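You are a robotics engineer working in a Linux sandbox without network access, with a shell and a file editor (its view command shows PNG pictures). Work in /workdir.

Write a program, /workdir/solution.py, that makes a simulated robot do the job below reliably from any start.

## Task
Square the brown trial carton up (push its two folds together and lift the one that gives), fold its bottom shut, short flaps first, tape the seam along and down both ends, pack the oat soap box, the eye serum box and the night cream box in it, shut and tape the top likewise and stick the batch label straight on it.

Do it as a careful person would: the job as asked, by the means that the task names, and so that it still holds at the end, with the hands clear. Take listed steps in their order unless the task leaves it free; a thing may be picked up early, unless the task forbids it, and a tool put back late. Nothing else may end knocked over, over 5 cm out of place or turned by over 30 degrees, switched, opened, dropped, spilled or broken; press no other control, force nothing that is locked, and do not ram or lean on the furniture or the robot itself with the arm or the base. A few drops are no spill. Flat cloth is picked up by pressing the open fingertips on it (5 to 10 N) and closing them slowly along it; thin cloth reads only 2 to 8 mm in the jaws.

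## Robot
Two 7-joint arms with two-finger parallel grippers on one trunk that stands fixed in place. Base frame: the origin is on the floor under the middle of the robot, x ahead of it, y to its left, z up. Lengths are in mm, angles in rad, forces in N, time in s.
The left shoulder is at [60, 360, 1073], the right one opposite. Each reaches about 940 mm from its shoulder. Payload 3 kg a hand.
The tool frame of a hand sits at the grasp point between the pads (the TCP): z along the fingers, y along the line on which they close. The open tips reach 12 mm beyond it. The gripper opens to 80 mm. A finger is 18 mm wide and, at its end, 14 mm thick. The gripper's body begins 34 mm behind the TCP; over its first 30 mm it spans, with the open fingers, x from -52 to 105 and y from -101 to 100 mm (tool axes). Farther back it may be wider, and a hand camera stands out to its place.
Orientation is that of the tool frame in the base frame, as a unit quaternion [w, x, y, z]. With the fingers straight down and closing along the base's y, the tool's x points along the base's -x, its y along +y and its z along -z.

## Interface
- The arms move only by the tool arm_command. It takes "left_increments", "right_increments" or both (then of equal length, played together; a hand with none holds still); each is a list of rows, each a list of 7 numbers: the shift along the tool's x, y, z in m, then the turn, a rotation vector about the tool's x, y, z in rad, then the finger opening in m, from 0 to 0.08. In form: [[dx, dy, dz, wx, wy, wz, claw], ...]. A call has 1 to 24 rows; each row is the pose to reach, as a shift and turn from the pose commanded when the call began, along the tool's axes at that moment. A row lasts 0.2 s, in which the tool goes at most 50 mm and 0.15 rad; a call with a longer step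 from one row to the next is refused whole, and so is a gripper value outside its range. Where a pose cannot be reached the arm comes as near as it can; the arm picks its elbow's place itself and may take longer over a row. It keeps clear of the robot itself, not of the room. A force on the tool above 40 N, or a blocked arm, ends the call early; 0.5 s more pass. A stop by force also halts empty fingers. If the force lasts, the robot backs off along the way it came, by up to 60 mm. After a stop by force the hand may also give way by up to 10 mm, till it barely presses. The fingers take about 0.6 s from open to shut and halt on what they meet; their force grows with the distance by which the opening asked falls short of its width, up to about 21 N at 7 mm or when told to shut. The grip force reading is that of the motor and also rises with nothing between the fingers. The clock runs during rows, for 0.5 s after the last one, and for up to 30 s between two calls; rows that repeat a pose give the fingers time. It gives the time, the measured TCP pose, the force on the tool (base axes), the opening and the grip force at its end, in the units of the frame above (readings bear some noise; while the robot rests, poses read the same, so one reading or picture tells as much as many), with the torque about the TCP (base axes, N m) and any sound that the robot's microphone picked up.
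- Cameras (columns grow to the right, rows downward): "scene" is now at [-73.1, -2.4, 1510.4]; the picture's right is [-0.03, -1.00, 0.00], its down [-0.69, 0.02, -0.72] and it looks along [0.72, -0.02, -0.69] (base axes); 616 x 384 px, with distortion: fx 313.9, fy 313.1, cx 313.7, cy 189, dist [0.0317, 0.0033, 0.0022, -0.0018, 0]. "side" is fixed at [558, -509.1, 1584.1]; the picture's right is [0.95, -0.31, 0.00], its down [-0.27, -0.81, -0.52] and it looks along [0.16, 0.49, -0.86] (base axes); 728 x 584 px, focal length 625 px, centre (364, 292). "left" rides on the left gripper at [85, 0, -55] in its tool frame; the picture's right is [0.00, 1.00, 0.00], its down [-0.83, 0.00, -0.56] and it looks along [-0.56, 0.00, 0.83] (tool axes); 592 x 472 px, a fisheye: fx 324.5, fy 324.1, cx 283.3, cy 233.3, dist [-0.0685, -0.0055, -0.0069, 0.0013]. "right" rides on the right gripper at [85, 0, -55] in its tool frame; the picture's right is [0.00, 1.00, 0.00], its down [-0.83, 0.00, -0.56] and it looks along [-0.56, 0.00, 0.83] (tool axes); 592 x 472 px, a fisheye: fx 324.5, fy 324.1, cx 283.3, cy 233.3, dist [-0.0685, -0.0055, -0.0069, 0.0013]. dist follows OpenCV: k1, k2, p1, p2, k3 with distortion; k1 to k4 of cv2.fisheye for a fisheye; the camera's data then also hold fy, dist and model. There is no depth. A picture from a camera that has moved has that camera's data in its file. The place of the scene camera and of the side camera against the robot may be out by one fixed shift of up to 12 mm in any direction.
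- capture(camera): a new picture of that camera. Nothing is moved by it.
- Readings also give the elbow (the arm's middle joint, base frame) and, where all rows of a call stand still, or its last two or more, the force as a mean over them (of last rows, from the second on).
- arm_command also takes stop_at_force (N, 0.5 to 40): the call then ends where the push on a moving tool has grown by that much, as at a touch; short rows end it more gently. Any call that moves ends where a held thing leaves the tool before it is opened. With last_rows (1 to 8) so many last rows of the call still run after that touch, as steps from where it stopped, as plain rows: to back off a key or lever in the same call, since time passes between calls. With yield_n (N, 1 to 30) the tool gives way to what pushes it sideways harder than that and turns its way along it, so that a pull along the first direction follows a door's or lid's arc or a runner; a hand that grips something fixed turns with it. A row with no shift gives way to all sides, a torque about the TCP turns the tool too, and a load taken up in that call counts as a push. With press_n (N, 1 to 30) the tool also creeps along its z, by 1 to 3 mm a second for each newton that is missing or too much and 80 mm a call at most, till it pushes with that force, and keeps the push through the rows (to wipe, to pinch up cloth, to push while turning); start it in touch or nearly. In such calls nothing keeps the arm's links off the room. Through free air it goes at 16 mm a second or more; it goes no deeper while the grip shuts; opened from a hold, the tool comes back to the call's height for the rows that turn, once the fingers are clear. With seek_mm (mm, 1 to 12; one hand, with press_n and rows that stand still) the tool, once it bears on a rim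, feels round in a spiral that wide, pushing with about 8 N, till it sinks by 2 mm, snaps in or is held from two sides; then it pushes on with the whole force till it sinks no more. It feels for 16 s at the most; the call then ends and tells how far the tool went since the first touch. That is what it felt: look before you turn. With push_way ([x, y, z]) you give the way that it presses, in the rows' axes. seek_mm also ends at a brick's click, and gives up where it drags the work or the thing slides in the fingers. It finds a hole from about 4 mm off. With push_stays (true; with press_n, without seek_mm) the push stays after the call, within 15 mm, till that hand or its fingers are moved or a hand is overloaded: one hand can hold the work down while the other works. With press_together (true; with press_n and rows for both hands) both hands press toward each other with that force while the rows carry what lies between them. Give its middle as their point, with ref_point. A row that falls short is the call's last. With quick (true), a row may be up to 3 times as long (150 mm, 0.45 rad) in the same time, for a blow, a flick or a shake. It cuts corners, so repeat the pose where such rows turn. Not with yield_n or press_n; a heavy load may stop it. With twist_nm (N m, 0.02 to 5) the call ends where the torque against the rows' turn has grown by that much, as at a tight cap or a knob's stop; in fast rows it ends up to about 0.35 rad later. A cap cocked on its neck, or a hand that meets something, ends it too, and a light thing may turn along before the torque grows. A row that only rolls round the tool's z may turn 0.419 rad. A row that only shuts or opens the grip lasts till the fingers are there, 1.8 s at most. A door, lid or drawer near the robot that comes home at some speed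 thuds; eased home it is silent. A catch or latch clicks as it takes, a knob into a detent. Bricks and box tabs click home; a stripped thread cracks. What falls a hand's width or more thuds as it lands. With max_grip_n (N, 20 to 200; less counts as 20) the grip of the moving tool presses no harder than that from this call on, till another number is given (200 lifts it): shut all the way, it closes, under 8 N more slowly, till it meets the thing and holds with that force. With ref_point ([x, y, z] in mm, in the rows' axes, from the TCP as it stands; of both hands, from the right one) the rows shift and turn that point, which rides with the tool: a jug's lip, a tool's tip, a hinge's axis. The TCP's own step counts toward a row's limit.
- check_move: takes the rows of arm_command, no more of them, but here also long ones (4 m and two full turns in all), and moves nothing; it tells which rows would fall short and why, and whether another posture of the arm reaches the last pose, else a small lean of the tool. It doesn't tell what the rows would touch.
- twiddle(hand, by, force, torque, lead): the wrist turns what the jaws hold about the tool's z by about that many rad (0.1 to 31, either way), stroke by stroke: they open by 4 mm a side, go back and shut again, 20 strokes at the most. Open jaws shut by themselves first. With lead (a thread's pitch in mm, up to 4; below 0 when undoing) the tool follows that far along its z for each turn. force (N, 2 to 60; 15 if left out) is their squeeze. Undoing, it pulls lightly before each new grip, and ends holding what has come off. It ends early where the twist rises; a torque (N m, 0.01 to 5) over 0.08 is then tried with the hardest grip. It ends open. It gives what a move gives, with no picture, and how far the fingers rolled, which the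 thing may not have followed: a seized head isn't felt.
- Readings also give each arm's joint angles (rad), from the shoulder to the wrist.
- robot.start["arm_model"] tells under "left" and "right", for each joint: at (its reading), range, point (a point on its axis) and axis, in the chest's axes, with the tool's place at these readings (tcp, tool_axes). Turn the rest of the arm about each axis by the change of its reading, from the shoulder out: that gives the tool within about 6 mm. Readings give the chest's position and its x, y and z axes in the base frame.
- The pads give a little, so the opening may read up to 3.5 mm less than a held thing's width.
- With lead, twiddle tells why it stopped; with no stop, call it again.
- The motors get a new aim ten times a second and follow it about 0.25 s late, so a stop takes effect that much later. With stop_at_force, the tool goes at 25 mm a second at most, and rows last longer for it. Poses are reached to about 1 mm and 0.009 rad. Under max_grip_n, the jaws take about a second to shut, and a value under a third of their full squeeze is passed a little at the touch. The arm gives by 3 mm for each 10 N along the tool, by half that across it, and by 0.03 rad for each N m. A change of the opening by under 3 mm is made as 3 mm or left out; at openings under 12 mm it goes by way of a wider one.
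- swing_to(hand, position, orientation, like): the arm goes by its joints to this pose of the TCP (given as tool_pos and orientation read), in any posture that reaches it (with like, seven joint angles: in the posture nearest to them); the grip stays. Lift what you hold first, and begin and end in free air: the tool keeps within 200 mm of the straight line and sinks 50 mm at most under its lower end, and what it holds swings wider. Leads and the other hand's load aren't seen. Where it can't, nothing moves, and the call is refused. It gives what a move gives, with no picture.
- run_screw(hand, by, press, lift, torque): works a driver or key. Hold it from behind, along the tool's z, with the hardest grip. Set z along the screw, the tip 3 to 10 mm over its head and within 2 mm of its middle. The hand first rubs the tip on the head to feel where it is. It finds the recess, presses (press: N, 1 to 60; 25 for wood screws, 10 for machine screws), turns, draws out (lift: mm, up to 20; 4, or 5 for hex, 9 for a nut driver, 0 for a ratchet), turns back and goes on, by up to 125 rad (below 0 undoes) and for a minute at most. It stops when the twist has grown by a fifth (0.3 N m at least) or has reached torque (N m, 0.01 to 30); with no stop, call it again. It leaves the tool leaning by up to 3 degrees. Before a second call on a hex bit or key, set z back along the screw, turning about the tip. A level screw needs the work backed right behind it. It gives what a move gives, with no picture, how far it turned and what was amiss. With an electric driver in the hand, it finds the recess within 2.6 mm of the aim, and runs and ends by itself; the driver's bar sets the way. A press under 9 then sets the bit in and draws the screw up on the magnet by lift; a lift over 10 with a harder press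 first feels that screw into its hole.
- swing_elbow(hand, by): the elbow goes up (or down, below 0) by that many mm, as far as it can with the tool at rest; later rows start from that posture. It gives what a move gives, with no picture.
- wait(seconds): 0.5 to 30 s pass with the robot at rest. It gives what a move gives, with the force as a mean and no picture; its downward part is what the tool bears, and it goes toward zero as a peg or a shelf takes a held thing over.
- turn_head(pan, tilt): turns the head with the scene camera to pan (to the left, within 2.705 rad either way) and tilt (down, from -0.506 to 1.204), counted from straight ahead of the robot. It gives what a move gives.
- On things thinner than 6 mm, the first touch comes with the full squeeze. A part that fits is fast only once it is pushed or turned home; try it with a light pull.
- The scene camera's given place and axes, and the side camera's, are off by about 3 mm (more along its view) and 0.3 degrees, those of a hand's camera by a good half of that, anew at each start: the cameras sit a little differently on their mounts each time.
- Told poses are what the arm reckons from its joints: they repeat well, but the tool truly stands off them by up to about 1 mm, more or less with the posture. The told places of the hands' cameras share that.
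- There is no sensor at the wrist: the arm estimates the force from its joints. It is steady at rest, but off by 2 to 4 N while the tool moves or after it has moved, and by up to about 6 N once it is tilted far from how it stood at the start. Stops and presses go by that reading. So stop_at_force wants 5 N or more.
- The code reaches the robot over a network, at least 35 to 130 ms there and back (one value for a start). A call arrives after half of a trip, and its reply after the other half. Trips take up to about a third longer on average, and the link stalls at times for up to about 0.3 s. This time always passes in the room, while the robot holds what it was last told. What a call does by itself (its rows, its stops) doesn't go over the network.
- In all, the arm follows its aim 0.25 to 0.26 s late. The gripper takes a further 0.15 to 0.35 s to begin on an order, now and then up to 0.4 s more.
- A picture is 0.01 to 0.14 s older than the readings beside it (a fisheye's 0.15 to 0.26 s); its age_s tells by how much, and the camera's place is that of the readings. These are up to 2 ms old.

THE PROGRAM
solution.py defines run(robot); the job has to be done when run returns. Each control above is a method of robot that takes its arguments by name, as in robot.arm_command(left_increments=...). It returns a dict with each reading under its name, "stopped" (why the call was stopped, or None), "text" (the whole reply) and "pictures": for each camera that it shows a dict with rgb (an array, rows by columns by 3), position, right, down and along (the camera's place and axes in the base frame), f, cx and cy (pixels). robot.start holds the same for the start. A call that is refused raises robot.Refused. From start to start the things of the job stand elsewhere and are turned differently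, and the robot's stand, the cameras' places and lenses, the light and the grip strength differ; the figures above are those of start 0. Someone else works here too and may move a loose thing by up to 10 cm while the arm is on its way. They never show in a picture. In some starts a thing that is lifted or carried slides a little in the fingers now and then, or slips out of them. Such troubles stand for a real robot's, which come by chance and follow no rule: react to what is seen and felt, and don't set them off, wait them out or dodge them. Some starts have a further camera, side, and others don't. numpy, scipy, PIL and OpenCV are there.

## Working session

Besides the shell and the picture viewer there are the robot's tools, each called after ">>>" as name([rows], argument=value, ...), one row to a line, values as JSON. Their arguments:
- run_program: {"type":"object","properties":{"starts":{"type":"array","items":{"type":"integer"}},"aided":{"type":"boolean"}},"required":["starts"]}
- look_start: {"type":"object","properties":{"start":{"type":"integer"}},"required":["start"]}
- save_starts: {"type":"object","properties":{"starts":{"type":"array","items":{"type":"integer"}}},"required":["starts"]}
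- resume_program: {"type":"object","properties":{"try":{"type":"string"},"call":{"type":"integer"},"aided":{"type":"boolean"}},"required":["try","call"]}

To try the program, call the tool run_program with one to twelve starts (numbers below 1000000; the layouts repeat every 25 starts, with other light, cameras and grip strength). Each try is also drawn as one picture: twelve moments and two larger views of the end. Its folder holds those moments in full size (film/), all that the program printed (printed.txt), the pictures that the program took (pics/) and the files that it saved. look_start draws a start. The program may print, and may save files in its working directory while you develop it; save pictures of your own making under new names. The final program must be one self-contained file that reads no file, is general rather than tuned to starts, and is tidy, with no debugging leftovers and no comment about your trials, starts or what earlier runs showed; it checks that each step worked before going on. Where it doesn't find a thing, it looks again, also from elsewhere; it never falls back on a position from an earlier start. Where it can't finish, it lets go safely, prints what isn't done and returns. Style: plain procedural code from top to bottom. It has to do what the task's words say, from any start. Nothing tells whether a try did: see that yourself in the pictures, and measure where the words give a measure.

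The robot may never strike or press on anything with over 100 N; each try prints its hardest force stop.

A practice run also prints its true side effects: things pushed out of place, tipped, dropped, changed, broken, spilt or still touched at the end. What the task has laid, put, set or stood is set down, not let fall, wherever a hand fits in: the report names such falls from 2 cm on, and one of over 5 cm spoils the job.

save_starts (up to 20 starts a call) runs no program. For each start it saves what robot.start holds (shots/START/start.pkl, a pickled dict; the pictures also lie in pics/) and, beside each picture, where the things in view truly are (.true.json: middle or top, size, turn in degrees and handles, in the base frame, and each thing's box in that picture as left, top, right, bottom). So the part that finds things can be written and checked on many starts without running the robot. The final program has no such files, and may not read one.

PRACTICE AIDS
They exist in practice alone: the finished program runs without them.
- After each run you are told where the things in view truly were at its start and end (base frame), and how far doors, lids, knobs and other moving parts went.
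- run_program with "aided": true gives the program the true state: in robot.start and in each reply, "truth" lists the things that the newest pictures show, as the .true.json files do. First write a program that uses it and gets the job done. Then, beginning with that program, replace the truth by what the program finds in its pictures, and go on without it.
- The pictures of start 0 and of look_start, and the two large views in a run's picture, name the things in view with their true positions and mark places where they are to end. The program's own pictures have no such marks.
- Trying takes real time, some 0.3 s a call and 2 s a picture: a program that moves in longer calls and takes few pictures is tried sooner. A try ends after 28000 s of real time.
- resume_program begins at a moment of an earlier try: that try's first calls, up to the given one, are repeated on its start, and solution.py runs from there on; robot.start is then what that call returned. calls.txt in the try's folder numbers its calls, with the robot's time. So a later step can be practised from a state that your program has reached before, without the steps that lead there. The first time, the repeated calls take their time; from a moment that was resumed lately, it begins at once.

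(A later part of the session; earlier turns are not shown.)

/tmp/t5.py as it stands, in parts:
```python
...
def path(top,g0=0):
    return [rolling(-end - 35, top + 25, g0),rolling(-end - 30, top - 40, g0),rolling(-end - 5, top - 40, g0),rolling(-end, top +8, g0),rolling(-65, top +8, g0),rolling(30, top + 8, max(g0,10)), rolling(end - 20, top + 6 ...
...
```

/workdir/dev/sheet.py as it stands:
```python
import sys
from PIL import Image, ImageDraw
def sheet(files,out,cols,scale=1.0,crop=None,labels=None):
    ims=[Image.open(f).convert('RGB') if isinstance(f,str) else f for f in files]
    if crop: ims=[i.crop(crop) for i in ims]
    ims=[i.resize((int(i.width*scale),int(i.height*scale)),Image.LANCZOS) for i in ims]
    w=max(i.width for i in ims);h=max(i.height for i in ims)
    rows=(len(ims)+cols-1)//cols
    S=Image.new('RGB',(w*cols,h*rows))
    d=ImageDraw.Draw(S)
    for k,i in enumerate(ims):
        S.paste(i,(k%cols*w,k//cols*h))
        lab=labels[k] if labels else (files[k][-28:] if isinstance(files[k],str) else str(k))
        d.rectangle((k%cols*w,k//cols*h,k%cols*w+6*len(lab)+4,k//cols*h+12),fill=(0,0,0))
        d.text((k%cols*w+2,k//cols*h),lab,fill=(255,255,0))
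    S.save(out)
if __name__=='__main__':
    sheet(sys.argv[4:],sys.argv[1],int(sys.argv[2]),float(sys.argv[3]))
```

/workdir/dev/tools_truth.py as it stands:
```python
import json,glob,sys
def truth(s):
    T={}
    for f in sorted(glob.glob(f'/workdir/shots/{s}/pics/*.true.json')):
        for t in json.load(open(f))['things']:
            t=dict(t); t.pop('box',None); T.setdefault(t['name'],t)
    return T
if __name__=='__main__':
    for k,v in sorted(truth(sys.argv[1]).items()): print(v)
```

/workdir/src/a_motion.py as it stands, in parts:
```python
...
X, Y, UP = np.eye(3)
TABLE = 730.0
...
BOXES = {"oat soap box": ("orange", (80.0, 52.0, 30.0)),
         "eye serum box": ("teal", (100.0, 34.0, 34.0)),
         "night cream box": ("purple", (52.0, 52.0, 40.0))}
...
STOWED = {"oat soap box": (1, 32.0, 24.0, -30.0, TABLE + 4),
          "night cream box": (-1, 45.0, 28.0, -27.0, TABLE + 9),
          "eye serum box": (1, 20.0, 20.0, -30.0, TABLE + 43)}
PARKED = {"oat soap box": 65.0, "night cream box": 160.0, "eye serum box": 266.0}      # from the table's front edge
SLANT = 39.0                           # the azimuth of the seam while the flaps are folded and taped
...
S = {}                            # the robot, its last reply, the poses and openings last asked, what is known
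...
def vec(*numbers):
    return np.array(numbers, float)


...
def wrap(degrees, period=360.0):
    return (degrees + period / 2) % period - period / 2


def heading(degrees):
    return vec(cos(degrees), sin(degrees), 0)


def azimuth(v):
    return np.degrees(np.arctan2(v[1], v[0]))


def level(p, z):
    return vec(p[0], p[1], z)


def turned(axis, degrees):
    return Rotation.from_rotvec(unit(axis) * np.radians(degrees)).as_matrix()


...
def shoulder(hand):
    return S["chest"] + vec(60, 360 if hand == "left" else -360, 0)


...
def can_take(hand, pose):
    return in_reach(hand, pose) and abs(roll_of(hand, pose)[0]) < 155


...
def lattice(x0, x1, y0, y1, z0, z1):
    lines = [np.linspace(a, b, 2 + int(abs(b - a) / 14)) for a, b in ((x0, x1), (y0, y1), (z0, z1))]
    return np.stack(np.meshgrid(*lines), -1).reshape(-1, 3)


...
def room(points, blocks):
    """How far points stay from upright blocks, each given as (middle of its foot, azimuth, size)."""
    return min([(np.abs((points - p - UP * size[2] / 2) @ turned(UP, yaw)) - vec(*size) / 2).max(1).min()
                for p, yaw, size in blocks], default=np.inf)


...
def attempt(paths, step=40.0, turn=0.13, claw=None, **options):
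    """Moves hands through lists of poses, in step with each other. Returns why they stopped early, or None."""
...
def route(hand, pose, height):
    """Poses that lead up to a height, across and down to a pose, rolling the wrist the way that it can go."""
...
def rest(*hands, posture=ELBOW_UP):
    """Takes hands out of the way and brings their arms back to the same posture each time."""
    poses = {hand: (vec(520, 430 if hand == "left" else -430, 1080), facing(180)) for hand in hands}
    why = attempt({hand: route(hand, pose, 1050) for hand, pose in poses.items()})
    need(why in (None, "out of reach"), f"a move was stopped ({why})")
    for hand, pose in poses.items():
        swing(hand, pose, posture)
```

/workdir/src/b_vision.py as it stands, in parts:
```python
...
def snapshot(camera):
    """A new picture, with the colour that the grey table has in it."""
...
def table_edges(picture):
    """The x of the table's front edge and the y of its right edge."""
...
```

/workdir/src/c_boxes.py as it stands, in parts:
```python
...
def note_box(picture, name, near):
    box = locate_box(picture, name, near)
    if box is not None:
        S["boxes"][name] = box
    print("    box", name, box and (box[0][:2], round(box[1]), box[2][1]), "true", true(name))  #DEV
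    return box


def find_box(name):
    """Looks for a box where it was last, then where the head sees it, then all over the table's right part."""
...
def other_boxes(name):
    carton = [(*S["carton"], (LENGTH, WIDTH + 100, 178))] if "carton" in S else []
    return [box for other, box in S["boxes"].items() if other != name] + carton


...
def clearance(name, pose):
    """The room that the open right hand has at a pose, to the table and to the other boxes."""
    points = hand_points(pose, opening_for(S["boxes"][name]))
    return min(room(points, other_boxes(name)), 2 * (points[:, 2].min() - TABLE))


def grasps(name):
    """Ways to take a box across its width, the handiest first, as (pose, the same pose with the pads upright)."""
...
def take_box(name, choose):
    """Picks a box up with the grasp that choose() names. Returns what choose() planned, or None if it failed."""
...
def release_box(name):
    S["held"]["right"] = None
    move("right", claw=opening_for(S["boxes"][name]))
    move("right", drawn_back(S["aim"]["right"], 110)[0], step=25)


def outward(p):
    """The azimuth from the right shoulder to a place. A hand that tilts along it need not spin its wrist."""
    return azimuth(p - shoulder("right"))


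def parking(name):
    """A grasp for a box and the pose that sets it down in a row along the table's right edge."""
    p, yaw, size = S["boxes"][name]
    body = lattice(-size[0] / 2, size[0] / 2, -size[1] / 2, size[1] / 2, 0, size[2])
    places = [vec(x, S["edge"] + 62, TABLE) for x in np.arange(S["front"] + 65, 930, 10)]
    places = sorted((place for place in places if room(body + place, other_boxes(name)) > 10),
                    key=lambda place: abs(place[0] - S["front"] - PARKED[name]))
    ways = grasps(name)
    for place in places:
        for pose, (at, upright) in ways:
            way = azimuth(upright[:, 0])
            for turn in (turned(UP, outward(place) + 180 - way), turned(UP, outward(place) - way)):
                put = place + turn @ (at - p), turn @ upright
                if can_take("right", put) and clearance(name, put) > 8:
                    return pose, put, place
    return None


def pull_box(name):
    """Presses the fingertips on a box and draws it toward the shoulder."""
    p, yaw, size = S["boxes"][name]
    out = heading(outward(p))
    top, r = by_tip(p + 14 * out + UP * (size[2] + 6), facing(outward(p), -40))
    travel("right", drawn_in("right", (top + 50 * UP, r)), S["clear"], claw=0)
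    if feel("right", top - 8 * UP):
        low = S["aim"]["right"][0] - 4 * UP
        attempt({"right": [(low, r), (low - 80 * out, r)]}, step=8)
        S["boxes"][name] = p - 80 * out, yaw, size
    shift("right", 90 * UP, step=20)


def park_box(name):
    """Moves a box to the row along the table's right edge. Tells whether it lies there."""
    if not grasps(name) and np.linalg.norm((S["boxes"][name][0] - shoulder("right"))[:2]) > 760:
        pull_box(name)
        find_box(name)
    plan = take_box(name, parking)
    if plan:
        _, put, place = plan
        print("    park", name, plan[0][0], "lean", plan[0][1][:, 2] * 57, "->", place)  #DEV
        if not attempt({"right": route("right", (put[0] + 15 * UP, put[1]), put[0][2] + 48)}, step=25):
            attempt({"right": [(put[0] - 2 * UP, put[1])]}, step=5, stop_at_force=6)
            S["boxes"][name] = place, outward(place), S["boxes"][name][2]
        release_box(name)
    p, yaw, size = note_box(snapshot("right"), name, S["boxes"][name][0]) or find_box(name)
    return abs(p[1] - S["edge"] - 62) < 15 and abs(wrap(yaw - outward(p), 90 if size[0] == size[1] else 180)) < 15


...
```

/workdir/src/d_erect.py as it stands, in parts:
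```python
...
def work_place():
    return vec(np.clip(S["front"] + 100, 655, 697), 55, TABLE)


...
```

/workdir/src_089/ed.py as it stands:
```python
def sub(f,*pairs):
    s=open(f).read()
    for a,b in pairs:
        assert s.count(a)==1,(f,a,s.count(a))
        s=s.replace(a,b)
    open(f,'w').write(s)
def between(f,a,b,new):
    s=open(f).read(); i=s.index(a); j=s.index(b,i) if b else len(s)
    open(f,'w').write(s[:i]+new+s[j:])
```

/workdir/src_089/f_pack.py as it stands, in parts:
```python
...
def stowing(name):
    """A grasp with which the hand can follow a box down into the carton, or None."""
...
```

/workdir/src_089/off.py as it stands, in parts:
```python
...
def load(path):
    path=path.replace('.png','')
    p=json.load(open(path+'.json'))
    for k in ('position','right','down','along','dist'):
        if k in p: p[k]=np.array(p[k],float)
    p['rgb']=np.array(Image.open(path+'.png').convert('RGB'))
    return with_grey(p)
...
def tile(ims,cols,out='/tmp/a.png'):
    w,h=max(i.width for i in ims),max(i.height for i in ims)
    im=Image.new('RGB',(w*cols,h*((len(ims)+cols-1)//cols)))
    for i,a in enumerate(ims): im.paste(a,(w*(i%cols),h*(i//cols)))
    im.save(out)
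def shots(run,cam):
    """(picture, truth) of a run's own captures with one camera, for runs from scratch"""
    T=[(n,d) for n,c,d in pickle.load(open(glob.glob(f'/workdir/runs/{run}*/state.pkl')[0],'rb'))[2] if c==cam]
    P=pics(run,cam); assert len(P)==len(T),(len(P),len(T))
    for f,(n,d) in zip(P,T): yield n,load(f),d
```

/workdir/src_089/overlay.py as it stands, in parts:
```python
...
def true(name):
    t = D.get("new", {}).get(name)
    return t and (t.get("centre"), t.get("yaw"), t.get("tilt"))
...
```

```bash
cd /workdir; grep -E "^4(5[3-9]|6[0-9]) " runs/099_start306/joints.txt | sed 's/.*|//' | cut -c1-120; ls runs/099_start306/pics | tail -12; cat src/off.py; sed -n 1,140p src/d_erect.py
```

```text
 [ 599.3 -154.2  975.3] [   0   12   22  119   -6   50 -176] [ 201 -330 1366]
 [ 541.  -178.2  878.5] [   9   14   12  151    7  -15 -189] [ 208 -318 1361]
 [ 541.1 -178.5  878.5] [   9   14   12  151    7  -15 -189] [ 207 -318 1361]
 [ 561.8 -172.9  835. ] [  12   23   10  145    7  -19 -190] [ 253 -305 1330]
 [ 588.7 -160.9  783.1] [  17   35    4  137    1  -22 -185] [ 296 -284 1286]
 [ 588.7 -161.   783.1] [  17   35    4  137    1  -22 -185] [ 296 -284 1286]
 [ 588.9 -161.   831.5] [  17   26    4  140    0  -16 -183] [ 264 -294 1320]
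 [ 595.8 -157.8  975.5] [  17   11    3  120   -1   50 -180] [ 191 -314 1369]
 [623.6  -9.1 974.9] [ 36  29 -10  93  26  67 -26] [ 250 -241 1311]
 [639.1  74.6 974.6] [ 41  42 -17  74  42  77  64] [ 279 -200 1255]
 [639.   73.7 881. ] [ 40  49 -14  75  43  70  60] [ 294 -188 1222]
 [638.9  73.9 881.1] [ 40  49 -14  75  43  70  60] [ 294 -188 1222]
 [638.9  73.6 881.6] [ 40  48 -14  76  43  69  60] [ 293 -188 1223]
 [ 639.2   74.  1009.6] [ 40  40 -15  72  40  80  67] [ 277 -208 1264]
 [607.9 -76.2 987.3] [ 29  11  -3 122  16  32 -97] [ 186 -294 1367]
 [ 589.6 -160.6  823. ] [  15   28    7  139    7  -17 -190] [ 271 -294 1314]
491_scene.json
491_scene.png
494_right.json
494_right.png
498_right.json
498_right.png
501_right.json
501_right.png
503_right.json
503_right.png
507_right.json
507_right.png
import json,glob,pickle,sys,time
for f in sorted(glob.glob('/workdir/src/[a-z]_*.py')): exec(''.join(l for l in open(f) if not l.rstrip().endswith('#DEV')))
sys.path.insert(0,'/workdir/dev')
from PIL import Image, ImageDraw
from sheet import sheet
from tools_truth import truth
np.set_printoptions(precision=1, suppress=True, linewidth=200)
S['chest']=vec(0,0,1073)
def load(path):
    path=path.replace('.png','')
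    p=json.load(open(path+'.json'))
    for k in ('position','right','down','along','dist'):
        if k in p: p[k]=np.array(p[k],float)
    p['rgb']=np.array(Image.open(path+'.png').convert('RGB'))
    return with_grey(p)
def pics(run,cam=''):
    return [x for x in sorted(glob.glob(f'/workdir/runs/{run}*/pics/*{cam}.png'),key=lambda x:int(x.split('/')[-1].split('_')[0])) if '/000_' not in x]
def drawn(picture,view,masks=(),k=1):
    rgb=colours_at(picture,view['points'])[0].copy(); rgb[~view['seen']]//=2
    rgb=cv2.resize(rgb,None,fx=k,fy=k)
    for m,c in zip(masks,((0,255,0),(255,0,255),(0,255,255))):
        cv2.drawContours(rgb,cv2.findContours((cv2.resize(m.astype(np.float32),None,fx=k,fy=k)>0.5).astype(np.uint8),cv2.RETR_LIST,cv2.CHAIN_APPROX_NONE)[0],-1,c,1)
    return Image.fromarray(rgb)
def tile(ims,cols,out='/tmp/a.png'):
    w,h=max(i.width for i in ims),max(i.height for i in ims)
    im=Image.new('RGB',(w*cols,h*((len(ims)+cols-1)//cols)))
    for i,a in enumerate(ims): im.paste(a,(w*(i%cols),h*(i//cols)))
    im.save(out)
def shots(run,cam):
    """(picture, truth) of a run's own captures with one camera, for runs from scratch"""
    T=[(n,d) for n,c,d in pickle.load(open(glob.glob(f'/workdir/runs/{run}*/state.pkl')[0],'rb'))[2] if c==cam]
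    P=pics(run,cam); assert len(P)==len(T),(len(P),len(T))
    for f,(n,d) in zip(P,T): yield n,load(f),d


# ---------------------------------------------------------------- squaring the carton

def find_flat(near=None):
    """Looks for the flat carton with the left hand: where it is expected, where the head sees it, elsewhere."""
    for near in [near, "head", *[vec(700, y, TABLE) for y in (250, 50)]]:
        if isinstance(near, str):
            rest("left")
            near = (locate_flat(snapshot("scene")) or [None])[0]
        flat = None if near is None else locate_flat(look_down("left", near + vec(-40, 60, 0), 1060))
        if flat:
            print("    flat", flat); said()  #DEV
            return flat
    raise RuntimeError("the flat carton was not found")


def on_flat(hand, middle, yaw, z):
    """The pose that has a hand's fingertips on its half of the flat carton."""
    out, way = (80, yaw) if hand == "left" else (130, yaw + 180)
    return level(middle + out * heading(way), z), facing(way)


def drag_flat(hands, middle, yaw, goal, goal_yaw):
    """Presses fingertips on the flat carton and draws it over the table. Tells whether they met it."""
    follow({hand: route(hand, on_flat(hand, middle, yaw, TABLE + 100), 900) for hand in hands}, claw=50)
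    follow({hand: [on_flat(hand, middle, yaw, TABLE + 45)] for hand in hands}, step=15)
    met = all(feel(hand, on_flat(hand, middle, yaw, TABLE + 15)[0]) for hand in hands)
    show("flat")  #DEV
    if met:
        low = {hand: S["aim"][hand][0][2] - 4 for hand in hands}
        follow({hand: [on_flat(hand, middle + (goal - middle) * t, yaw + (goal_yaw - yaw) * t, low[hand])
                       for t in np.linspace(0, 1, 6)] for hand in hands}, step=12, turn=0.05)
        show("dragged")  #DEV
    follow({hand: [(level(S["aim"][hand][0], TABLE + 100), S["aim"][hand][1])] for hand in hands}, step=20)
    if "right" in hands:
        rest("right")
    return met


def fetch_carton():
    """Drags the flat carton to where both hands reach its folds."""
    goal = vec(max(700, S["front"] + 134), max(S["edge"] + 338, -120), TABLE)
    middle, yaw = find_flat()
    for k in range(5):
        if abs(middle[0] - goal[0]) < 8 + k and abs(middle[1] - goal[1]) < 14 + k and abs(yaw - 90) < 4 + k:
            S["flat"] = middle, yaw
            return
        if in_reach("right", on_flat("right", middle + 15 * X, yaw, TABLE + 10)):
            hands, end = HANDS, (goal, 90.0)
        else:
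            hands, end = ["left"], (vec(goal[0], min(middle[1] - 50, 140), TABLE), yaw)
        middle, yaw = find_flat(end[0] if drag_flat(hands, middle, yaw, *end) else middle)
    raise RuntimeError("the flat carton could not be drawn into place")


def squeeze(way, inward, up, newtons, step):
    """Moves the right hand while it pushes along a way."""
    p, r = S["aim"]["right"]
    follow({"right": [(p + inward * way + up * UP, r)] * (1 if up else 8)}, step=step, press_n=newtons,
           push_way=[float(v) for v in r.T @ way])


def on_right_wall(angle, under=14.0):
    """The pose in which the right fingertips bear the right wall at an angle, some way under its upper fold."""
    corner, yaw, _ = S["tube"]
    r, out = facing(yaw + 180, max(0.0, angle - 90) / 2), -heading(yaw)
    wall = out * cos(angle) + UP * sin(angle)
    return corner + LENGTH * out + WIDTH * wall - under * (UP if angle < 90 else wall) - r @ vec(-9, 0, TIP), r


def on_left_fold(angle):
    """The pose in which the left fingertips back the left fold and the hand leans clear of the rising wall."""
    corner, yaw, _ = S["tube"]
    tilt = np.clip(angle - 38, 0, 25)
    r, high = facing(yaw, tilt), 18 * sin(tilt) + 1.5
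    return corner + high * (UP - heading(yaw) * cos(angle) / sin(angle)) - r @ vec(-9, 0, TIP), r


def pop_open():
    """Pushes the two folds together and lifts the right one, which gives."""
    middle, yaw = S["flat"]
    way = heading(yaw)

    def apart():
        return (measured("left")[0] - measured("right")[0]) @ way
    outside = [(level(middle + (FLAT / 2 + 24) * heading(side), TABLE + 40), facing(side)) for side in (yaw, yaw + 180)]
    travel_both([(p + 60 * UP, r) for p, r in outside], 900, claw=44)
    both([outside], step=15)
    for hand, (p, _) in zip(HANDS, outside):
        need(feel(hand, level(p, TABLE + 5), 5) and measured(hand)[0][2] < TABLE + 17, "no room beside the carton")
    show("table")  #DEV
    (left, r), (right, s) = S["aim"]["left"], S["aim"]["right"]
    both([((left - 21 * way + 0.5 * UP, r), (right + 15 * way + 2.5 * UP, s))], step=4)
    show("in")  #DEV
    for newtons in (14, 28):
        squeeze(way, 0, 0, newtons, 2)
    show("pressed"); peek()  #DEV
    need(abs(apart() - FLAT - 18) < 12, "the folds are not between the hands")
    for stage in ((0, 26, 28, 2), (4, 26, 28, 2), (8, 21, 12, 3), (8, 21, 12, 3)):
        squeeze(way, *stage)
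        show("lift"); peek()  #DEV
    need(apart() < FLAT - 4, "the carton did not open")
    S["tube"] = middle + ((measured("left")[0] - middle) @ way - 11) * way, yaw, 25.0
    # The fingers rise with the fold: sliding down on it while the wall is low, they would wedge it.
    both([(on_left_fold(angle), on_right_wall(angle, under))
          for angle, under in ((45, 0), (50, 0), (54, 1), (58, 4), (62, 9), (64, 14))], step=8)
    pause(4)
    show("held"); peek()  #DEV
    follow({"right": [on_right_wall(angle) for angle in range(60, 15, -5)]}, step=12)
    show("let"); peek()  #DEV
    shift("right", -15 * way)
    shift("left", 25 * way + 10 * UP, step=10)
    print("    tube", S["tube"]); peek()  #DEV


def bend_square():
    """Holds the carton by its lowest flap and bends the walls past upright, so that they spring back square."""
    corner, yaw, angle = S["tube"]
    near, r = heading(yaw + 90), facing(yaw + 90, 56)
    hold = by_tip(corner + (WALL / 2 + FLAP - 14) * near - 110 * heading(yaw) + 22 * UP, r)[0]
    travel("left", (hold + 50 * near + 30 * UP, r), 920, claw=0)
    follow({"left": [(hold + 25 * near, r), (hold, r)]}, step=10)
    need(feel("left", hold - 22 * UP), "the lowest flap was not met")
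    shift("left", -9 * UP, step=3)
    show("flap", "left"); peek()  #DEV
    follow({"right": [on_right_wall(a) for a in np.arange(angle - 5, 126, 5)]}, step=8)
    show("125"); peek()  #DEV
    idle = force("right")
    for most in range(128, 146, 2):
        follow({"right": [on_right_wall(most)]}, step=4)
        show(f"{most}", "right")  #DEV
        if np.linalg.norm(force("right") - idle) > 7:
            break
    peek()  #DEV
    pause(10)
    follow({"right": [on_right_wall(a) for a in np.arange(most, 74, -5)]}, step=15)
    S["tube"] = corner, yaw, 90.0
    peek("let")  #DEV
    follow({"left": [(hold, r), (hold + 50 * near + 10 * UP, r)]}, step=10)
```

```bash
cd /workdir; sed -n 140,410p src/d_erect.py
```

```text
    follow({"left": [(hold, r), (hold + 50 * near + 10 * UP, r)]}, step=10)
    shift("right", 80 * UP - 30 * heading(yaw))
    peek("free")  #DEV


def tube_shows():
    """Looks down on the opened carton and its right wall, and notes its place and the angle of its end walls."""
    corner, yaw, angle = S["tube"]
    middle = corner - (LENGTH + WIDTH * cos(angle)) / 2 * heading(yaw)
    rest("left")
    for eye in (level(middle - 200 * heading(yaw), 1300), level(middle - 240 * heading(yaw), 1340)):
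        found, share = fit_carton(look_from("right", eye), lying_tube, (*middle[:2], yaw, angle))
        said()  #DEV
        if share > 0.95:
            middle, yaw, angle = vec(*found[:2], TABLE), *found[2:]
            S["tube"] = middle + (LENGTH + WIDTH * cos(angle) + 2) / 2 * heading(yaw), yaw, angle
            S["carton"] = middle, yaw
            return True
    return False


def square_carton():
    if "tube" in S and tube_shows() and S["tube"][2] > 15:
        corner, yaw, angle = S["tube"]
        p, r = on_right_wall(angle - 5)
        beside = [(level(corner + 40 * heading(yaw), 940), facing(yaw, 25)), (p - 25 * heading(yaw), r)]
        travel_both(beside, 960, claw=44)
    else:
        fetch_carton()
        pop_open()
    bend_square()
    need(tube_shows() and abs(S["tube"][2] - 90) < 10, "the carton does not stay square")


# ---------------------------------------------------------------- turning and placing the carton

def clasping(pinch, yaw, roll, half):
    """The poses in which the open fingertips of the two hands are on the end walls."""
    axis = heading(yaw)
    down = turned(axis, roll) @ -UP
    slant = 14 * min(1.0, 1.42 * cos(roll))
    return [by_tip(pinch + side * axis * (half + 9 * sin(slant)),
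                   axes(down * sin(slant) - side * axis * cos(slant), -down)) for side in (1, -1)]


def span():
    """Half the distance between the fingertips of the two hands."""
    left, right = [p + TIP * r[:, 2] for p, r in map(measured, HANDS)]
    return np.linalg.norm(left - right) / 2


def tumble(middle, yaw, offset, roll, goal):
    """Takes the carton by its end walls and gives it a quarter turn, its top going away from the robot.

    middle and goal are the middle of its walls before and after; the hands take it at an offset from there.
    """
    pinch, end = middle + turned(UP, yaw - 90) @ offset, goal + turned(Y, 90) @ offset
    travel_both(clasping(pinch + 50 * UP, yaw, roll, 150), 1060, claw=50)
    both([clasping(pinch, yaw, roll, 135)], step=15)
    both([clasping(pinch, yaw, roll, 109.5)], step=5)
    half = span() - 9 * abs(S["aim"]["left"][1][:, 2] @ turned(heading(yaw), roll) @ UP)
    show(f"clasp {half:.1f}")  #DEV
    need(111 < half < 116, "the carton is not between the hands")
    half -= 3.6
    both([clasping(pinch + 20 * UP, yaw, roll, half)], step=8)
    both([clasping(pinch + (end - pinch) * t + UP * (20 + 55 * sin(180 * t)), yaw + (90 - yaw) * t, roll + 90 * t, half)
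          for t in np.linspace(0.1, 1, 10)], step=12, turn=0.08)
    show("turned"); peek()  #DEV
    both([clasping(end, 90, roll + 90, half)], step=5)
    show("down")  #DEV
    both([clasping(end, 90, roll + 90, 135)], step=8)
    both([clasping(end + 60 * UP, 90, roll + 90, 150), clasping(level(end, 1060), 90, 0, 200)])


def carton_shows(*shapes):
    """Looks down on the carton with the right hand and notes its place. Returns the shape that it has, or None.

    A shape is a function that gives the carton's corners, with the values that it takes after x, y and yaw.
    """
    middle, yaw = S["carton"]
    for eye in (level(middle, 1300), level(middle - 60 * Y, 1330)):
        picture = look_from("right", eye)
        fits = [fit_carton(picture, lambda x, y, yaw: corners(x, y, yaw, *more), (*middle[:2], yaw))
                for corners, *more in shapes]
        said()  #DEV
        best = np.argmax([share - min(np.linalg.norm(found[:2] - middle[:2]), 30) / 1000 for found, share in fits])
        (x, y, found_yaw), share = fits[best]
        if share > 0.94:
            S["carton"] = vec(x, y, TABLE), found_yaw
            return shapes[best]
    return None


def find_carton(hinge, *bends):
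    """Finds the standing carton. Returns which of these bends its upper flaps have."""
    shape = carton_shows(*[(standing_carton, hinge, *bend) for bend in bends])
    need(shape, "the carton does not stand as it should")
    return shape[2:]


def quarter_turn(before, after, height, offset, roll, goal):
    """Turns the carton from the shape before to the shape after.

    The hands set it down more exactly than the camera sees it, so the difference corrects later pictures.
    """
    for _ in range(3):
        try:
            tumble(level(S["carton"][0], height), S["carton"][1], offset, roll, goal)
            S["carton"] = level(goal, TABLE), 90.0
        except RuntimeError:
            stand_back()
        rest("left")
        shape = carton_shows(before, after)
        need(shape, "the carton has fallen out of the hands")
        if shape == after:
            error = S["carton"][0] - level(goal, TABLE)
            if np.linalg.norm(error) < 7:
                S["camera error"] = S["camera error"] + error / 2 @ S["aim"]["right"][1]
                S["carton"] = S["carton"][0] - error / 2, S["carton"][1]
            return
    raise RuntimeError("the carton could not be turned")


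def turn_bottom_up():
    goal = vec(705, S["carton"][0][1], BOTTOM_UP - 52)
    quarter_turn((lying_tube, 90), (standing_carton, BOTTOM_UP, *OPEN), TABLE + 78.5, vec(-20, 0, 40), -35, goal)


def turn_upright():
    place = open_place(360, 360)
    quarter_turn((standing_carton, BOTTOM_UP, *SHUT), (lying_carton,), BOTTOM_UP - 51.5, vec(-40, 0, 10), -35,
                 level(place, TABLE + 78.5))
    quarter_turn((lying_carton,), (standing_carton, UPRIGHT, *OPEN), TABLE + 78.5, vec(-25, 0, 40), -65,
                 level(place, UPRIGHT - 51.5))


def work_place():
    return vec(np.clip(S["front"] + 100, 655, 697), 55, TABLE)


def open_place(least=380, most=520):
    """Where the carton has room for a hand at each end, between the parked boxes and the label feeder."""
    return vec(705, S["edge"] + np.clip(-S["edge"], least + 15, most + 15), TABLE)


def slide_by_flap(goal, yaw, turn, out, top):
    """Takes the carton by an upright flap, out from its middle at an angle to the seam, and slides it."""
    def on_flap(middle, way, z):
        return level(middle + heading(way + turn) * out, z), facing(way + turn + 90)
    middle, way = S["carton"]
    travel("right", on_flap(middle, way, top + 30), top + 80, claw=44)
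    need(not feel("right", on_flap(middle, way, top - 7)[0]), "the flap was not where it seemed")
    move("right", claw=0)
    show("flap", "right")  #DEV
    need(gap("right") > 0.7, "the flap was missed")
    follow({"right": [on_flap(middle + (goal - middle) * t, way + (yaw - way) * t, top - 6.5)
                      for t in np.linspace(0.1, 1, 10)]}, step=10, turn=0.06)
    move("right", claw=44)
    shift("right", 50 * UP, step=20)


def facing_tips(turn, out, z, carton=None):
    """Poses with the two hands' fingertips opposite each other, out from the carton's middle.

    With turn 0 they are on the line of the seam, with turn 90 across it. The wrists lean apart where the hands
    are close, and together where the far one would be out of reach.
    """
    middle, yaw = carton or S["carton"]
    tilt = np.interp(out, (46, 58, 87, 132, 152), (12, 10, 3, -4, -12))
    return [by_tip(level(middle + heading(way) * out, z), facing(way, tilt)) for way in (yaw + turn, yaw + turn + 180)]


def slide_by_ends(goal, yaw, top):
    """Takes the carton by its end walls, between the fingers of both hands, and slides it."""
    middle, way = S["carton"]
    rest(*HANDS, posture=ELBOW_OUT)
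    travel_both(facing_tips(0, END + 24, top + 40), top + 100, claw=70)
    both([facing_tips(0, END + 24, top - 26)], step=12)
    both([facing_tips(0, END + 7, top - 26)], step=5)
    show("vice")  #DEV
    both([facing_tips(0, END + 7, top - 26, (middle + (goal - middle) * t, way + (yaw - way) * t))
          for t in np.linspace(0.1, 1, 10)], step=10, turn=0.06)
    both([facing_tips(0, END + 24, z, (goal, yaw)) for z in (top - 26, top + 70)], step=15)
    rest(*HANDS)


def stands_at(goal, yaw):
    return np.linalg.norm(S["carton"][0] - goal) < 13 and abs(S["carton"][1] - yaw) < 3.5


def place_carton(hinge, goal, yaw, *bends):
    """Finds the standing carton and slides it to a place and azimuth. Returns which of these bends its flaps have."""
    for _ in range(5):
        bend = find_carton(hinge, *bends)
        if stands_at(goal, yaw):
            return bend
        if bend == OPEN:
            slide_by_flap(goal, yaw, 90, WIDTH / 2, hinge + FLAP)
        elif bend == SPREAD:
            slide_by_flap(goal, yaw, 180, LENGTH / 2, hinge + FLAP - 4)
        else:
            slide_by_ends(goal, yaw, hinge + 1)
        S["carton"] = goal, yaw
    raise RuntimeError("the carton does not slide into place")


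def place_for_work(hinge, *bends):
    return place_carton(hinge, work_place(), SLANT, *bends)


def place_in_the_open(hinge):
    place_carton(hinge, open_place(), 90.0, SHUT)


# ---------------------------------------------------------------- the flaps

def spread_long_flaps(hinge):
    rest(*HANDS, posture=ELBOW_OUT)
    travel_both(facing_tips(90, 100, hinge + 110), hinge + 140, claw=0)
    both([facing_tips(90, 58, hinge + 100), facing_tips(90, 58, hinge + 55)], step=15)
    both([facing_tips(90, 66 + 55 * sin(bend), hinge + 2 + 55 * cos(bend)) for bend in range(0, 81, 10)], step=10)
    pause(2)
    both([facing_tips(90, 110, hinge + 110)])
    rest(*HANDS)


def open_out(hinge):
    """Slides the open carton to where both hands reach all its flaps, and spreads the long ones out of the way."""
    for _ in range(3):
        if place_for_work(hinge, OPEN, SPREAD) == SPREAD:
            return
        spread_long_flaps(hinge)
    raise RuntimeError("the long flaps do not stay spread")


def fold_short_flaps(hinge):
    """Bends the short flaps far into the carton, so that they spring back level."""
    low = hinge - 4
    travel_both(facing_tips(0, 132, hinge + 100), hinge + 140, claw=0)
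    both([facing_tips(0, 130, low + 50)], step=15)
    both([facing_tips(0, 121 - 50 * sin(bend), low + 2 + 50 * cos(bend)) for bend in range(0, 91, 10)], step=10)
    both([facing_tips(0, out, low - deep) for out, deep in ((64, 15), (68, 32), (89, 32))], step=8)
    pause(4)
    show("deep"); peek()  #DEV
    held_up = [measured(hand)[0][2] - S["aim"][hand][0][2] for hand in HANDS]
    both([facing_tips(0, 64, low - 25), facing_tips(0, 64, low + 40), facing_tips(0, 70, hinge + 100)], step=15)
    need(1 < min(held_up) and max(held_up) < 8, "a short flap did not go down under the fingers")


def fold_long_flaps(hinge):
    both([facing_tips(45, 130, hinge + 100), facing_tips(90, 150, hinge + 90)])
    both([facing_tips(90, 152, hinge + 32)], step=15)
    both([facing_tips(90, 100, hinge + 45), facing_tips(90, 58, hinge + 42)], step=10)
    both([facing_tips(90, 48, hinge + 25), facing_tips(90, 46, hinge + 1)], step=8)
    pause(3)
    show("long"); peek()  #DEV
    both([facing_tips(90, 50, hinge + 70), facing_tips(90, 100, hinge + 130)])


def fold_flaps(hinge):
    for _ in range(3):
        if place_for_work(hinge, SPREAD, FOLDED) == FOLDED:
            S["flaps"] = FOLDED
            return
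        rest(*HANDS, posture=ELBOW_OUT)
        fold_short_flaps(hinge)
        fold_long_flaps(hinge)
        rest(*HANDS)
    raise RuntimeError("the flaps do not stay folded")
```

```bash
cd /workdir; cat > /tmp/v.py <<'E'
import sys; sys.path.insert(0,'/workdir/src')
from off import *
L=list(shots('099_start306','right'))
for n,p,d in L[-7:]: print(n,[ (k,t.get('centre'),t.get('yaw'),t.get('tilt')) for k,t in d.items() if 'soap' in k])
tile([Image.fromarray(p['rgb']) for n,p,d in L[-4:]],2)
E
python3 /tmp/v.py; grep -E "^4(5[3-9]|6[0-9]) " runs/099_start306/calls.txt | head -20; tail -12 runs/099_start306/printed.txt | cut -c1-300
```

```text
433 [('oat soap box', [596.0, -156.0, 756.0], 23.0, 90)]
437 [('oat soap box', [596.0, -156.0, 756.0], 23.0, 90)]
443 [('oat soap box', [596.0, -156.0, 756.0], 23.0, 90)]
447 [('oat soap box', [596.0, -156.0, 756.0], 23.0, 90)]
450 [('oat soap box', [596.0, -156.0, 756.0], 23.0, 90)]
452 [('oat soap box', [596.0, -156.0, 756.0], 23.0, 90)]
456 [('oat soap box', [596.0, -156.0, 756.0], 23.0, 90)]
453 986.7 s arm_command
454 989.9 s arm_command
455 991.0 s wait
456 991.0 s capture
457 992.9 s arm_command
458 995.9 s arm_command
459 997.2 s arm_command
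460 998.6 s arm_command
461 1000.3 s arm_command
462 1005.7 s arm_command
463 1009.2 s arm_command
464 1014.0 s arm_command
465 1014.8 s arm_command
466 1016.5 s arm_command
467 1019.1 s arm_command
468 1024.5 s arm_command
469 1029.0 s arm_command
Stopped: the oat soap box does not go down into the carton. Not done: pack the oat soap box, pack the night cream box, pack the eye serum box, fold the top shut, tape the top, slide the carton clear, END @476 t=1045.9 real=1083
```

View /tmp/a.png

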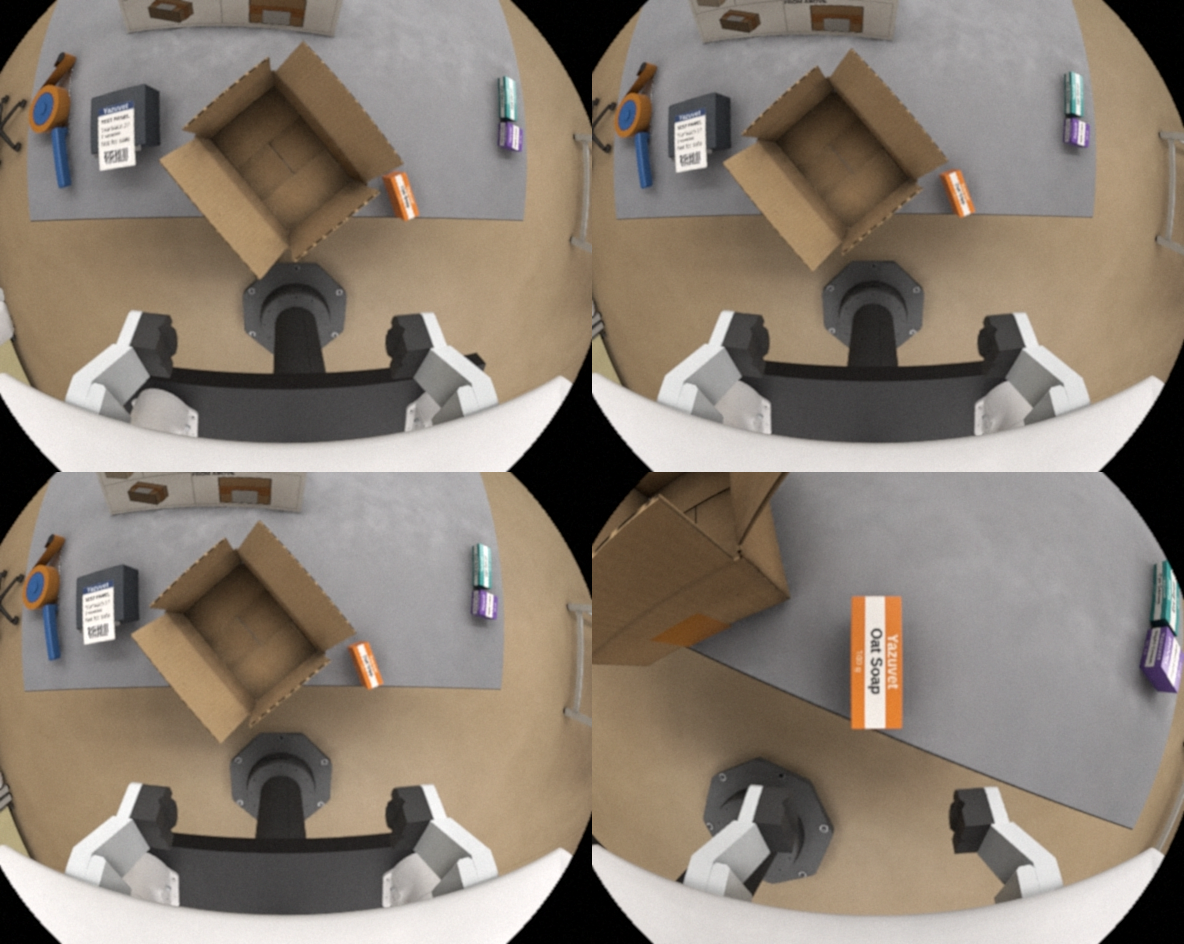

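```bash
cd /workdir; cp -r src src_099; nproc; time python3 /tmp/parksim.py | cut -c1-170; cat src/ed.py src/mk.py
```

```text
2
0 front 556 edge -575 ['cream 155 lean 0', 'soap 65 lean 0', 'serum 265 lean 0'] stow [31, 51, 39] t 0.5
1 front 541 edge -422 ['cream 155 lean 0', 'soap 65 lean 0', 'serum 265 lean 0'] stow [31, 51, 39] t 0.7
2 front 544 edge -575 ['soap 65 lean 0', 'serum 265 lean 0', 'cream 155 lean 0'] stow [31, 51, 39] t 0.6
3 front 604 edge -518 ['soap 65 lean 0', 'cream 155 lean 0', 'serum 265 lean 10'] stow [31, 51, 39] t 0.5
4 front 556 edge -359 ['soap 65 lean 0', 'serum 265 lean 21', 'cream 155 lean 0'] stow [31, 51, 39] t 0.6
5 front 541 edge -557 ['serum 265 lean 0', 'cream 155 lean 0', 'soap 65 lean 0'] stow [31, 51, 39] t 0.9
6 front 559 edge -512 ['serum 265 lean 0', 'soap 65 lean 0', 'cream 155 lean 20'] stow [31, 51, 39] t 0.4
7 front 541 edge -422 ['soap 65 lean 0', 'serum 265 lean 20', 'cream 155 lean 0'] stow [31, 51, 39] t 0.9
8 front 553 edge -521 ['soap 65 lean 0', 'serum 265 lean 0', 'cream 155 lean 10'] stow [31, 51, 39] t 0.4
9 front 595 edge -563 ['soap 65 lean 0', 'serum 265 lean 10', 'cream 155 lean 0'] stow [31, 51, 39] t 0.7
10 front 553 edge -413 ['cream 155 lean 0', 'serum 265 lean 0', 'soap 65 lean 31'] stow [31, 51, 39] t 0.7
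11 front 562 edge -368 ['soap 65 lean 0', 'cream 155 lean 0', 'serum 265 lean 12'] stow [31, 51, 39] t 0.6
12 front 559 edge -425 ['cream 155 lean 0', 'serum 265 lean 10', 'soap 65 lean 0'] stow [31, 51, 39] t 0.7
13 front 592 edge -368 ['cream 155 lean 0', 'serum 265 lean 10', 'soap 65 lean 0'] stow [31, 51, 39] t 0.6
14 front 592 edge -572 ['soap 65 lean 0', 'cream 155 lean 0', 'serum 265 lean 12'] stow [31, 51, 39] t 0.8
15 front 550 edge -572 ['soap 65 lean 0', 'serum 265 lean 0', 'cream 155 lean 0'] stow [31, 51, 39] t 0.9
16 front 541 edge -518 ['soap 65 lean 0', 'cream 155 lean 0', 'serum 265 lean 0'] stow [31, 51, 39] t 0.7
17 front 553 edge -458 ['soap 65 lean 0', 'cream 155 lean 0', 'serum 265 lean 0'] stow [31, 51, 39] t 0.5
18 front 553 edge -416 ['serum 265 lean 0', 'cream 155 lean 0', 'soap 65 lean 0'] stow [31, 51, 39] t 0.9
19 front 553 edge -374 ['soap 65 lean 0', 'cream 155 lean 0', 'serum 265 lean 20'] stow [31, 51, 39] t 0.7
20 front 556 edge -365 ['cream 155 lean 0', 'soap 65 lean 0', 'serum 355 lean 31'] stow [31, 51, 39] t 0.6
21 front 553 edge -563 ['serum 265 lean 0', 'soap 65 lean 0', 'cream 155 lean 0'] stow [31, 51, 39] t 0.5
22 front 598 edge -533 ['soap 65 lean 0', 'cream 155 lean 0', 'serum 295 lean 41'] stow [31, 51, 39] t 0.7
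23 front 550 edge -521 ['soap 65 lean 0', 'cream 155 lean 0', 'serum 265 lean 0'] stow [31, 51, 39] t 0.6
24 front 547 edge -449 ['soap 65 lean 0', 'serum 275 lean 30', 'cream 155 lean 0'] stow [31, 51, 39] t 0.9

def sub(f,*pairs):
    s=open(f).read()
    for a,b in pairs:
        assert s.count(a)==1,(f,a,s.count(a))
        s=s.replace(a,b)
    open(f,'w').write(s)
def between(f,a,b,new):
    s=open(f).read(); i=s.index(a); j=s.index(b,i) if b else len(s)
    open(f,'w').write(s[:i]+new+s[j:])
#!/usr/bin/env python3
"""mk.py final | mk.py dev [CODE] [RUN MARK[#k]] ; env PEEK=0 turns dev pictures off"""
import sys, glob, pickle, base64, re, os, py_compile
parts = sorted(glob.glob('/workdir/src/[a-z]_*.py'))
text = "".join(open(p).read() for p in parts)
if sys.argv[1] == 'final':
    text = "".join(l for l in text.splitlines(True) if not l.rstrip().endswith('#DEV'))
else:
    code = sys.argv[2] if len(sys.argv) > 2 else ""
    saved = None
    if len(sys.argv) > 3:
        folder = glob.glob(f'/workdir/runs/{sys.argv[3]}*')[0]
        side, marks, _ = pickle.load(open(glob.glob(folder + '/**/state.pkl', recursive=True)[0], 'rb'))
        name, _, k = sys.argv[4].partition('#')
        m = [m for m in marks if m[0] == name][int(k or 0)]
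        saved = base64.b64encode(pickle.dumps((m[1], side, m[2]))).decode()
        print("resume", os.path.basename(folder), "call", m[1])
    trace = open('/workdir/src/trace.txt').read().split()
    text += f"\nSAVED = {saved!r}\nCODE = {code!r}\nTRACE = {trace!r}\nPEEK = {os.environ.get('PEEK', '1') == '1'}\n" + open('/workdir/src/overlay.py').read()
open('/workdir/solution.py', 'w').write(text)
py_compile.compile('/workdir/solution.py', doraise=True)
real	1m3.811s
user	2m3.196s
sys	0m0.790s
```

```bash
cd /workdir/src; cat > /tmp/e.py <<'E'
from ed import *
between('c_boxes.py','def parking(name):','def pull_box',
'''def own_places(name):
    """Where a box is to wait, in a row along the table's right edge."""
    return [vec(S["front"] + PARKED[name] + more, S["edge"] + 62, TABLE) for more in (0, 8, -8)]


def spare_places(name):
    """Places beside that row, those with the most room first."""
    places = [vec(S["front"] + x, S["edge"] + y, TABLE) for x in range(80, 221, 35) for y in (160, 200, 240)]
    return sorted(places, key=lambda place: -room(place[None] + 20 * UP, other_boxes(name)))


def parked(name):
    p, yaw, size = S["boxes"][name]
    askew = wrap(yaw - outward(p), 90 if size[0] == size[1] else 180)
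    return np.abs(p - own_places(name)[0]).max() < 16 and abs(askew) < 15


def parking(name, places):
    """A grasp for a box, the pose that sets it down at the first of these places that will do, and that place."""
    p, yaw, size = S["boxes"][name]
    body = lattice(-size[0] / 2, size[0] / 2, -size[1] / 2, size[1] / 2, 0, size[2])
    ways = grasps(name)
    for place in places:
        for pose, (at, upright) in ways if room(body + place, other_boxes(name)) > 10 else []:
            way = azimuth(upright[:, 0])
            for turn in (turned(UP, outward(place) + 180 - way), turned(UP, outward(place) - way)):
                put = place + turn @ (at - p), turn @ upright
                if can_take("right", put) and clearance(name, put) > 8:
                    return pose, put, place
    return None


''')
between('c_boxes.py','def park_box(name):',None,
'''def move_box(name, places):
    """Moves a box to one of these places, and notes where it then lies."""
    if not grasps(name) and np.linalg.norm((S["boxes"][name][0] - shoulder("right"))[:2]) > 760:
        pull_box(name)
        find_box(name)
    plan = take_box(name, lambda name: parking(name, places))
    if plan:
        _, put, place = plan
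        print("    park", name, plan[0][0], "lean", plan[0][1][:, 2] * 57, "->", place)  #DEV
        if not attempt({"right": route("right", (put[0] + 15 * UP, put[1]), put[0][2] + 48)}, step=25):
            attempt({"right": [(put[0] - 2 * UP, put[1])]}, step=5, stop_at_force=6)
            S["boxes"][name] = place, outward(place), S["boxes"][name][2]
        release_box(name)
    if not note_box(snapshot("right"), name, S["boxes"][name][0]):
        find_box(name)


def park_boxes():
    """Sets the boxes aside, so that the carton has room. Where they bar each other, one goes to a spare place first."""
    for name in BOXES:
        find_box(name)
    in_turn = sorted(BOXES, key=lambda name: S["boxes"][name][0][1])
    for _ in range(14):
        waiting = [name for name in in_turn if not parked(name)]
        if not waiting:
            return rest("right")
        name = next((name for name in waiting if parking(name, own_places(name))), None)
        if name:
            move_box(name, own_places(name))
        else:
            name = waiting[0] if grasps(waiting[0]) or in_turn[0] in waiting else in_turn[0]
            move_box(name, spare_places(name))
        in_turn = [other for other in in_turn if other != name] + [name]
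    raise RuntimeError("the boxes could not be set aside")
''')
sub('a_motion.py',('"night cream box": 160.0, "eye serum box": 266.0}','"night cream box": 158.0, "eye serum box": 265.0}'))
E
python3 /tmp/e.py
cat > /tmp/parksim.py <<'E'
import sys; sys.path.insert(0,'/workdir/src')
from off import *
from multiprocessing import Pool
def sim(a):
    global find_box, move_box, rest
    s, seed = a
    rng = np.random.default_rng(seed*100+s); S.pop('carton',None)
    pic = load(f'/workdir/shots/{s}/pics/000_scene')
    st = pickle.load(open(f'/workdir/shots/{s}/start.pkl','rb'))
    S['chest']=vec(*st['chest position'])
    S['front'],S['edge']=table_edges(pic)
    if seed: S['front']+=rng.uniform(-9,9); S['edge']+=rng.uniform(-9,9)
    T={}
    for f in glob.glob(f'/workdir/shots/{s}/pics/*.true.json'):
        T.update({t['name']:t for t in json.load(open(f))['things']})
    S['boxes']={n:(level(T[n]['centre'],TABLE),T[n]['yaw'],BOXES[n][1]) for n in BOXES}
    def jolt(n,most):
        for _ in range(50):
            p,yaw,size=S['boxes'][n]; q=p+heading(rng.uniform(0,360))*rng.uniform(0.3,1)*most; y=yaw+rng.uniform(-30,30)
            body=q+lattice(-size[0]/2,size[0]/2,-size[1]/2,size[1]/2,0,size[2])@turned(UP,y).T
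            if room(body,other_boxes(n))>12 and q[0]>S['front']+45 and q[1]>S['edge']+45: S['boxes'][n]=q,y,size; return
    if seed: jolt(list(BOXES)[rng.integers(3)],100)
    out=[]
    import off
    def mv(n,places):
        p,yaw,size=S['boxes'][n]
        if not grasps(n) and np.linalg.norm((p-shoulder('right'))[:2])>760:
            S['boxes'][n]=p-80*heading(outward(p)),yaw,size; out.append('pull')
        plan=parking(n,places)
        tag=n.split()[1]+('' if len(places)==3 else '*')
        if plan and seed and rng.random()<0.15: out.append(tag+'!'); jolt(n,15)
        elif plan:
            S['boxes'][n]=plan[2]+rng.uniform(-3,3,3)*[1,1,0],outward(plan[2]),size
            out.append(f"{tag} {np.degrees(np.arccos(-plan[0][1][2,2])):.0f}")
        else: out.append(tag+'-')
    off.find_box=lambda n:None; off.rest=lambda *a:None; off.move_box=mv
    ok=[]; t0=time.time()
    try:
        park_boxes()
        S['carton']=work_place(),SLANT
        for n in STOWED:
            g=stowing(n); ok.append(g and round(clearance(n,g[0]))); del S['boxes'][n]
    except RuntimeError: ok=[None]
    return f"{s}/{seed} front {S['front']:.0f} edge {S['edge']:.0f} {', '.join(out)} stow {ok} t {time.time()-t0:.1f}" + (" BAD" if None in ok else " LONG" if len(out)>5 else "")
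if __name__=='__main__':
    with Pool(2) as P:
        R=P.map(sim,[(s,k) for k in range(int(sys.argv[1])) for s in range(25)])
    print("\n".join(r for r in R[:25] if '*' in r)); print("\n".join(r for r in R[25:] if 'BAD' in r or 'LONG' in r))
E
time python3 /tmp/parksim.py 12 | cut -c1-230
```

```text
Traceback (most recent call last):
  File "/tmp/e.py", line 1, in <module>
    from ed import *
ModuleNotFoundError: No module named 'ed'
multiprocessing.pool.RemoteTraceback: 
"""
Traceback (most recent call last):
  File "/tmp/parksim.py", line 39, in sim
    park_boxes()
    ~~~~~~~~~~^^
  File "<string>", line 163, in park_boxes
  File "<string>", line 145, in park_box
  File "<string>", line 78, in take_box
KeyError: 'clear'
"""

The above exception was the direct cause of the following exception:

Traceback (most recent call last):
  File "/tmp/parksim.py", line 47, in <module>
    R=P.map(sim,[(s,k) for k in range(int(sys.argv[1])) for s in range(25)])
KeyError: 'clear'

real	0m4.665s
user	0m7.978s
sys	0m0.183s
```

```bash
cd /workdir/src; PYTHONPATH=. python3 /tmp/e.py; time python3 /tmp/parksim.py 12 | cut -c1-230
```

```text
Still running in the background as job /tmp/bash_jobs.1000/b01bd8e9449a (pid 16945).
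```

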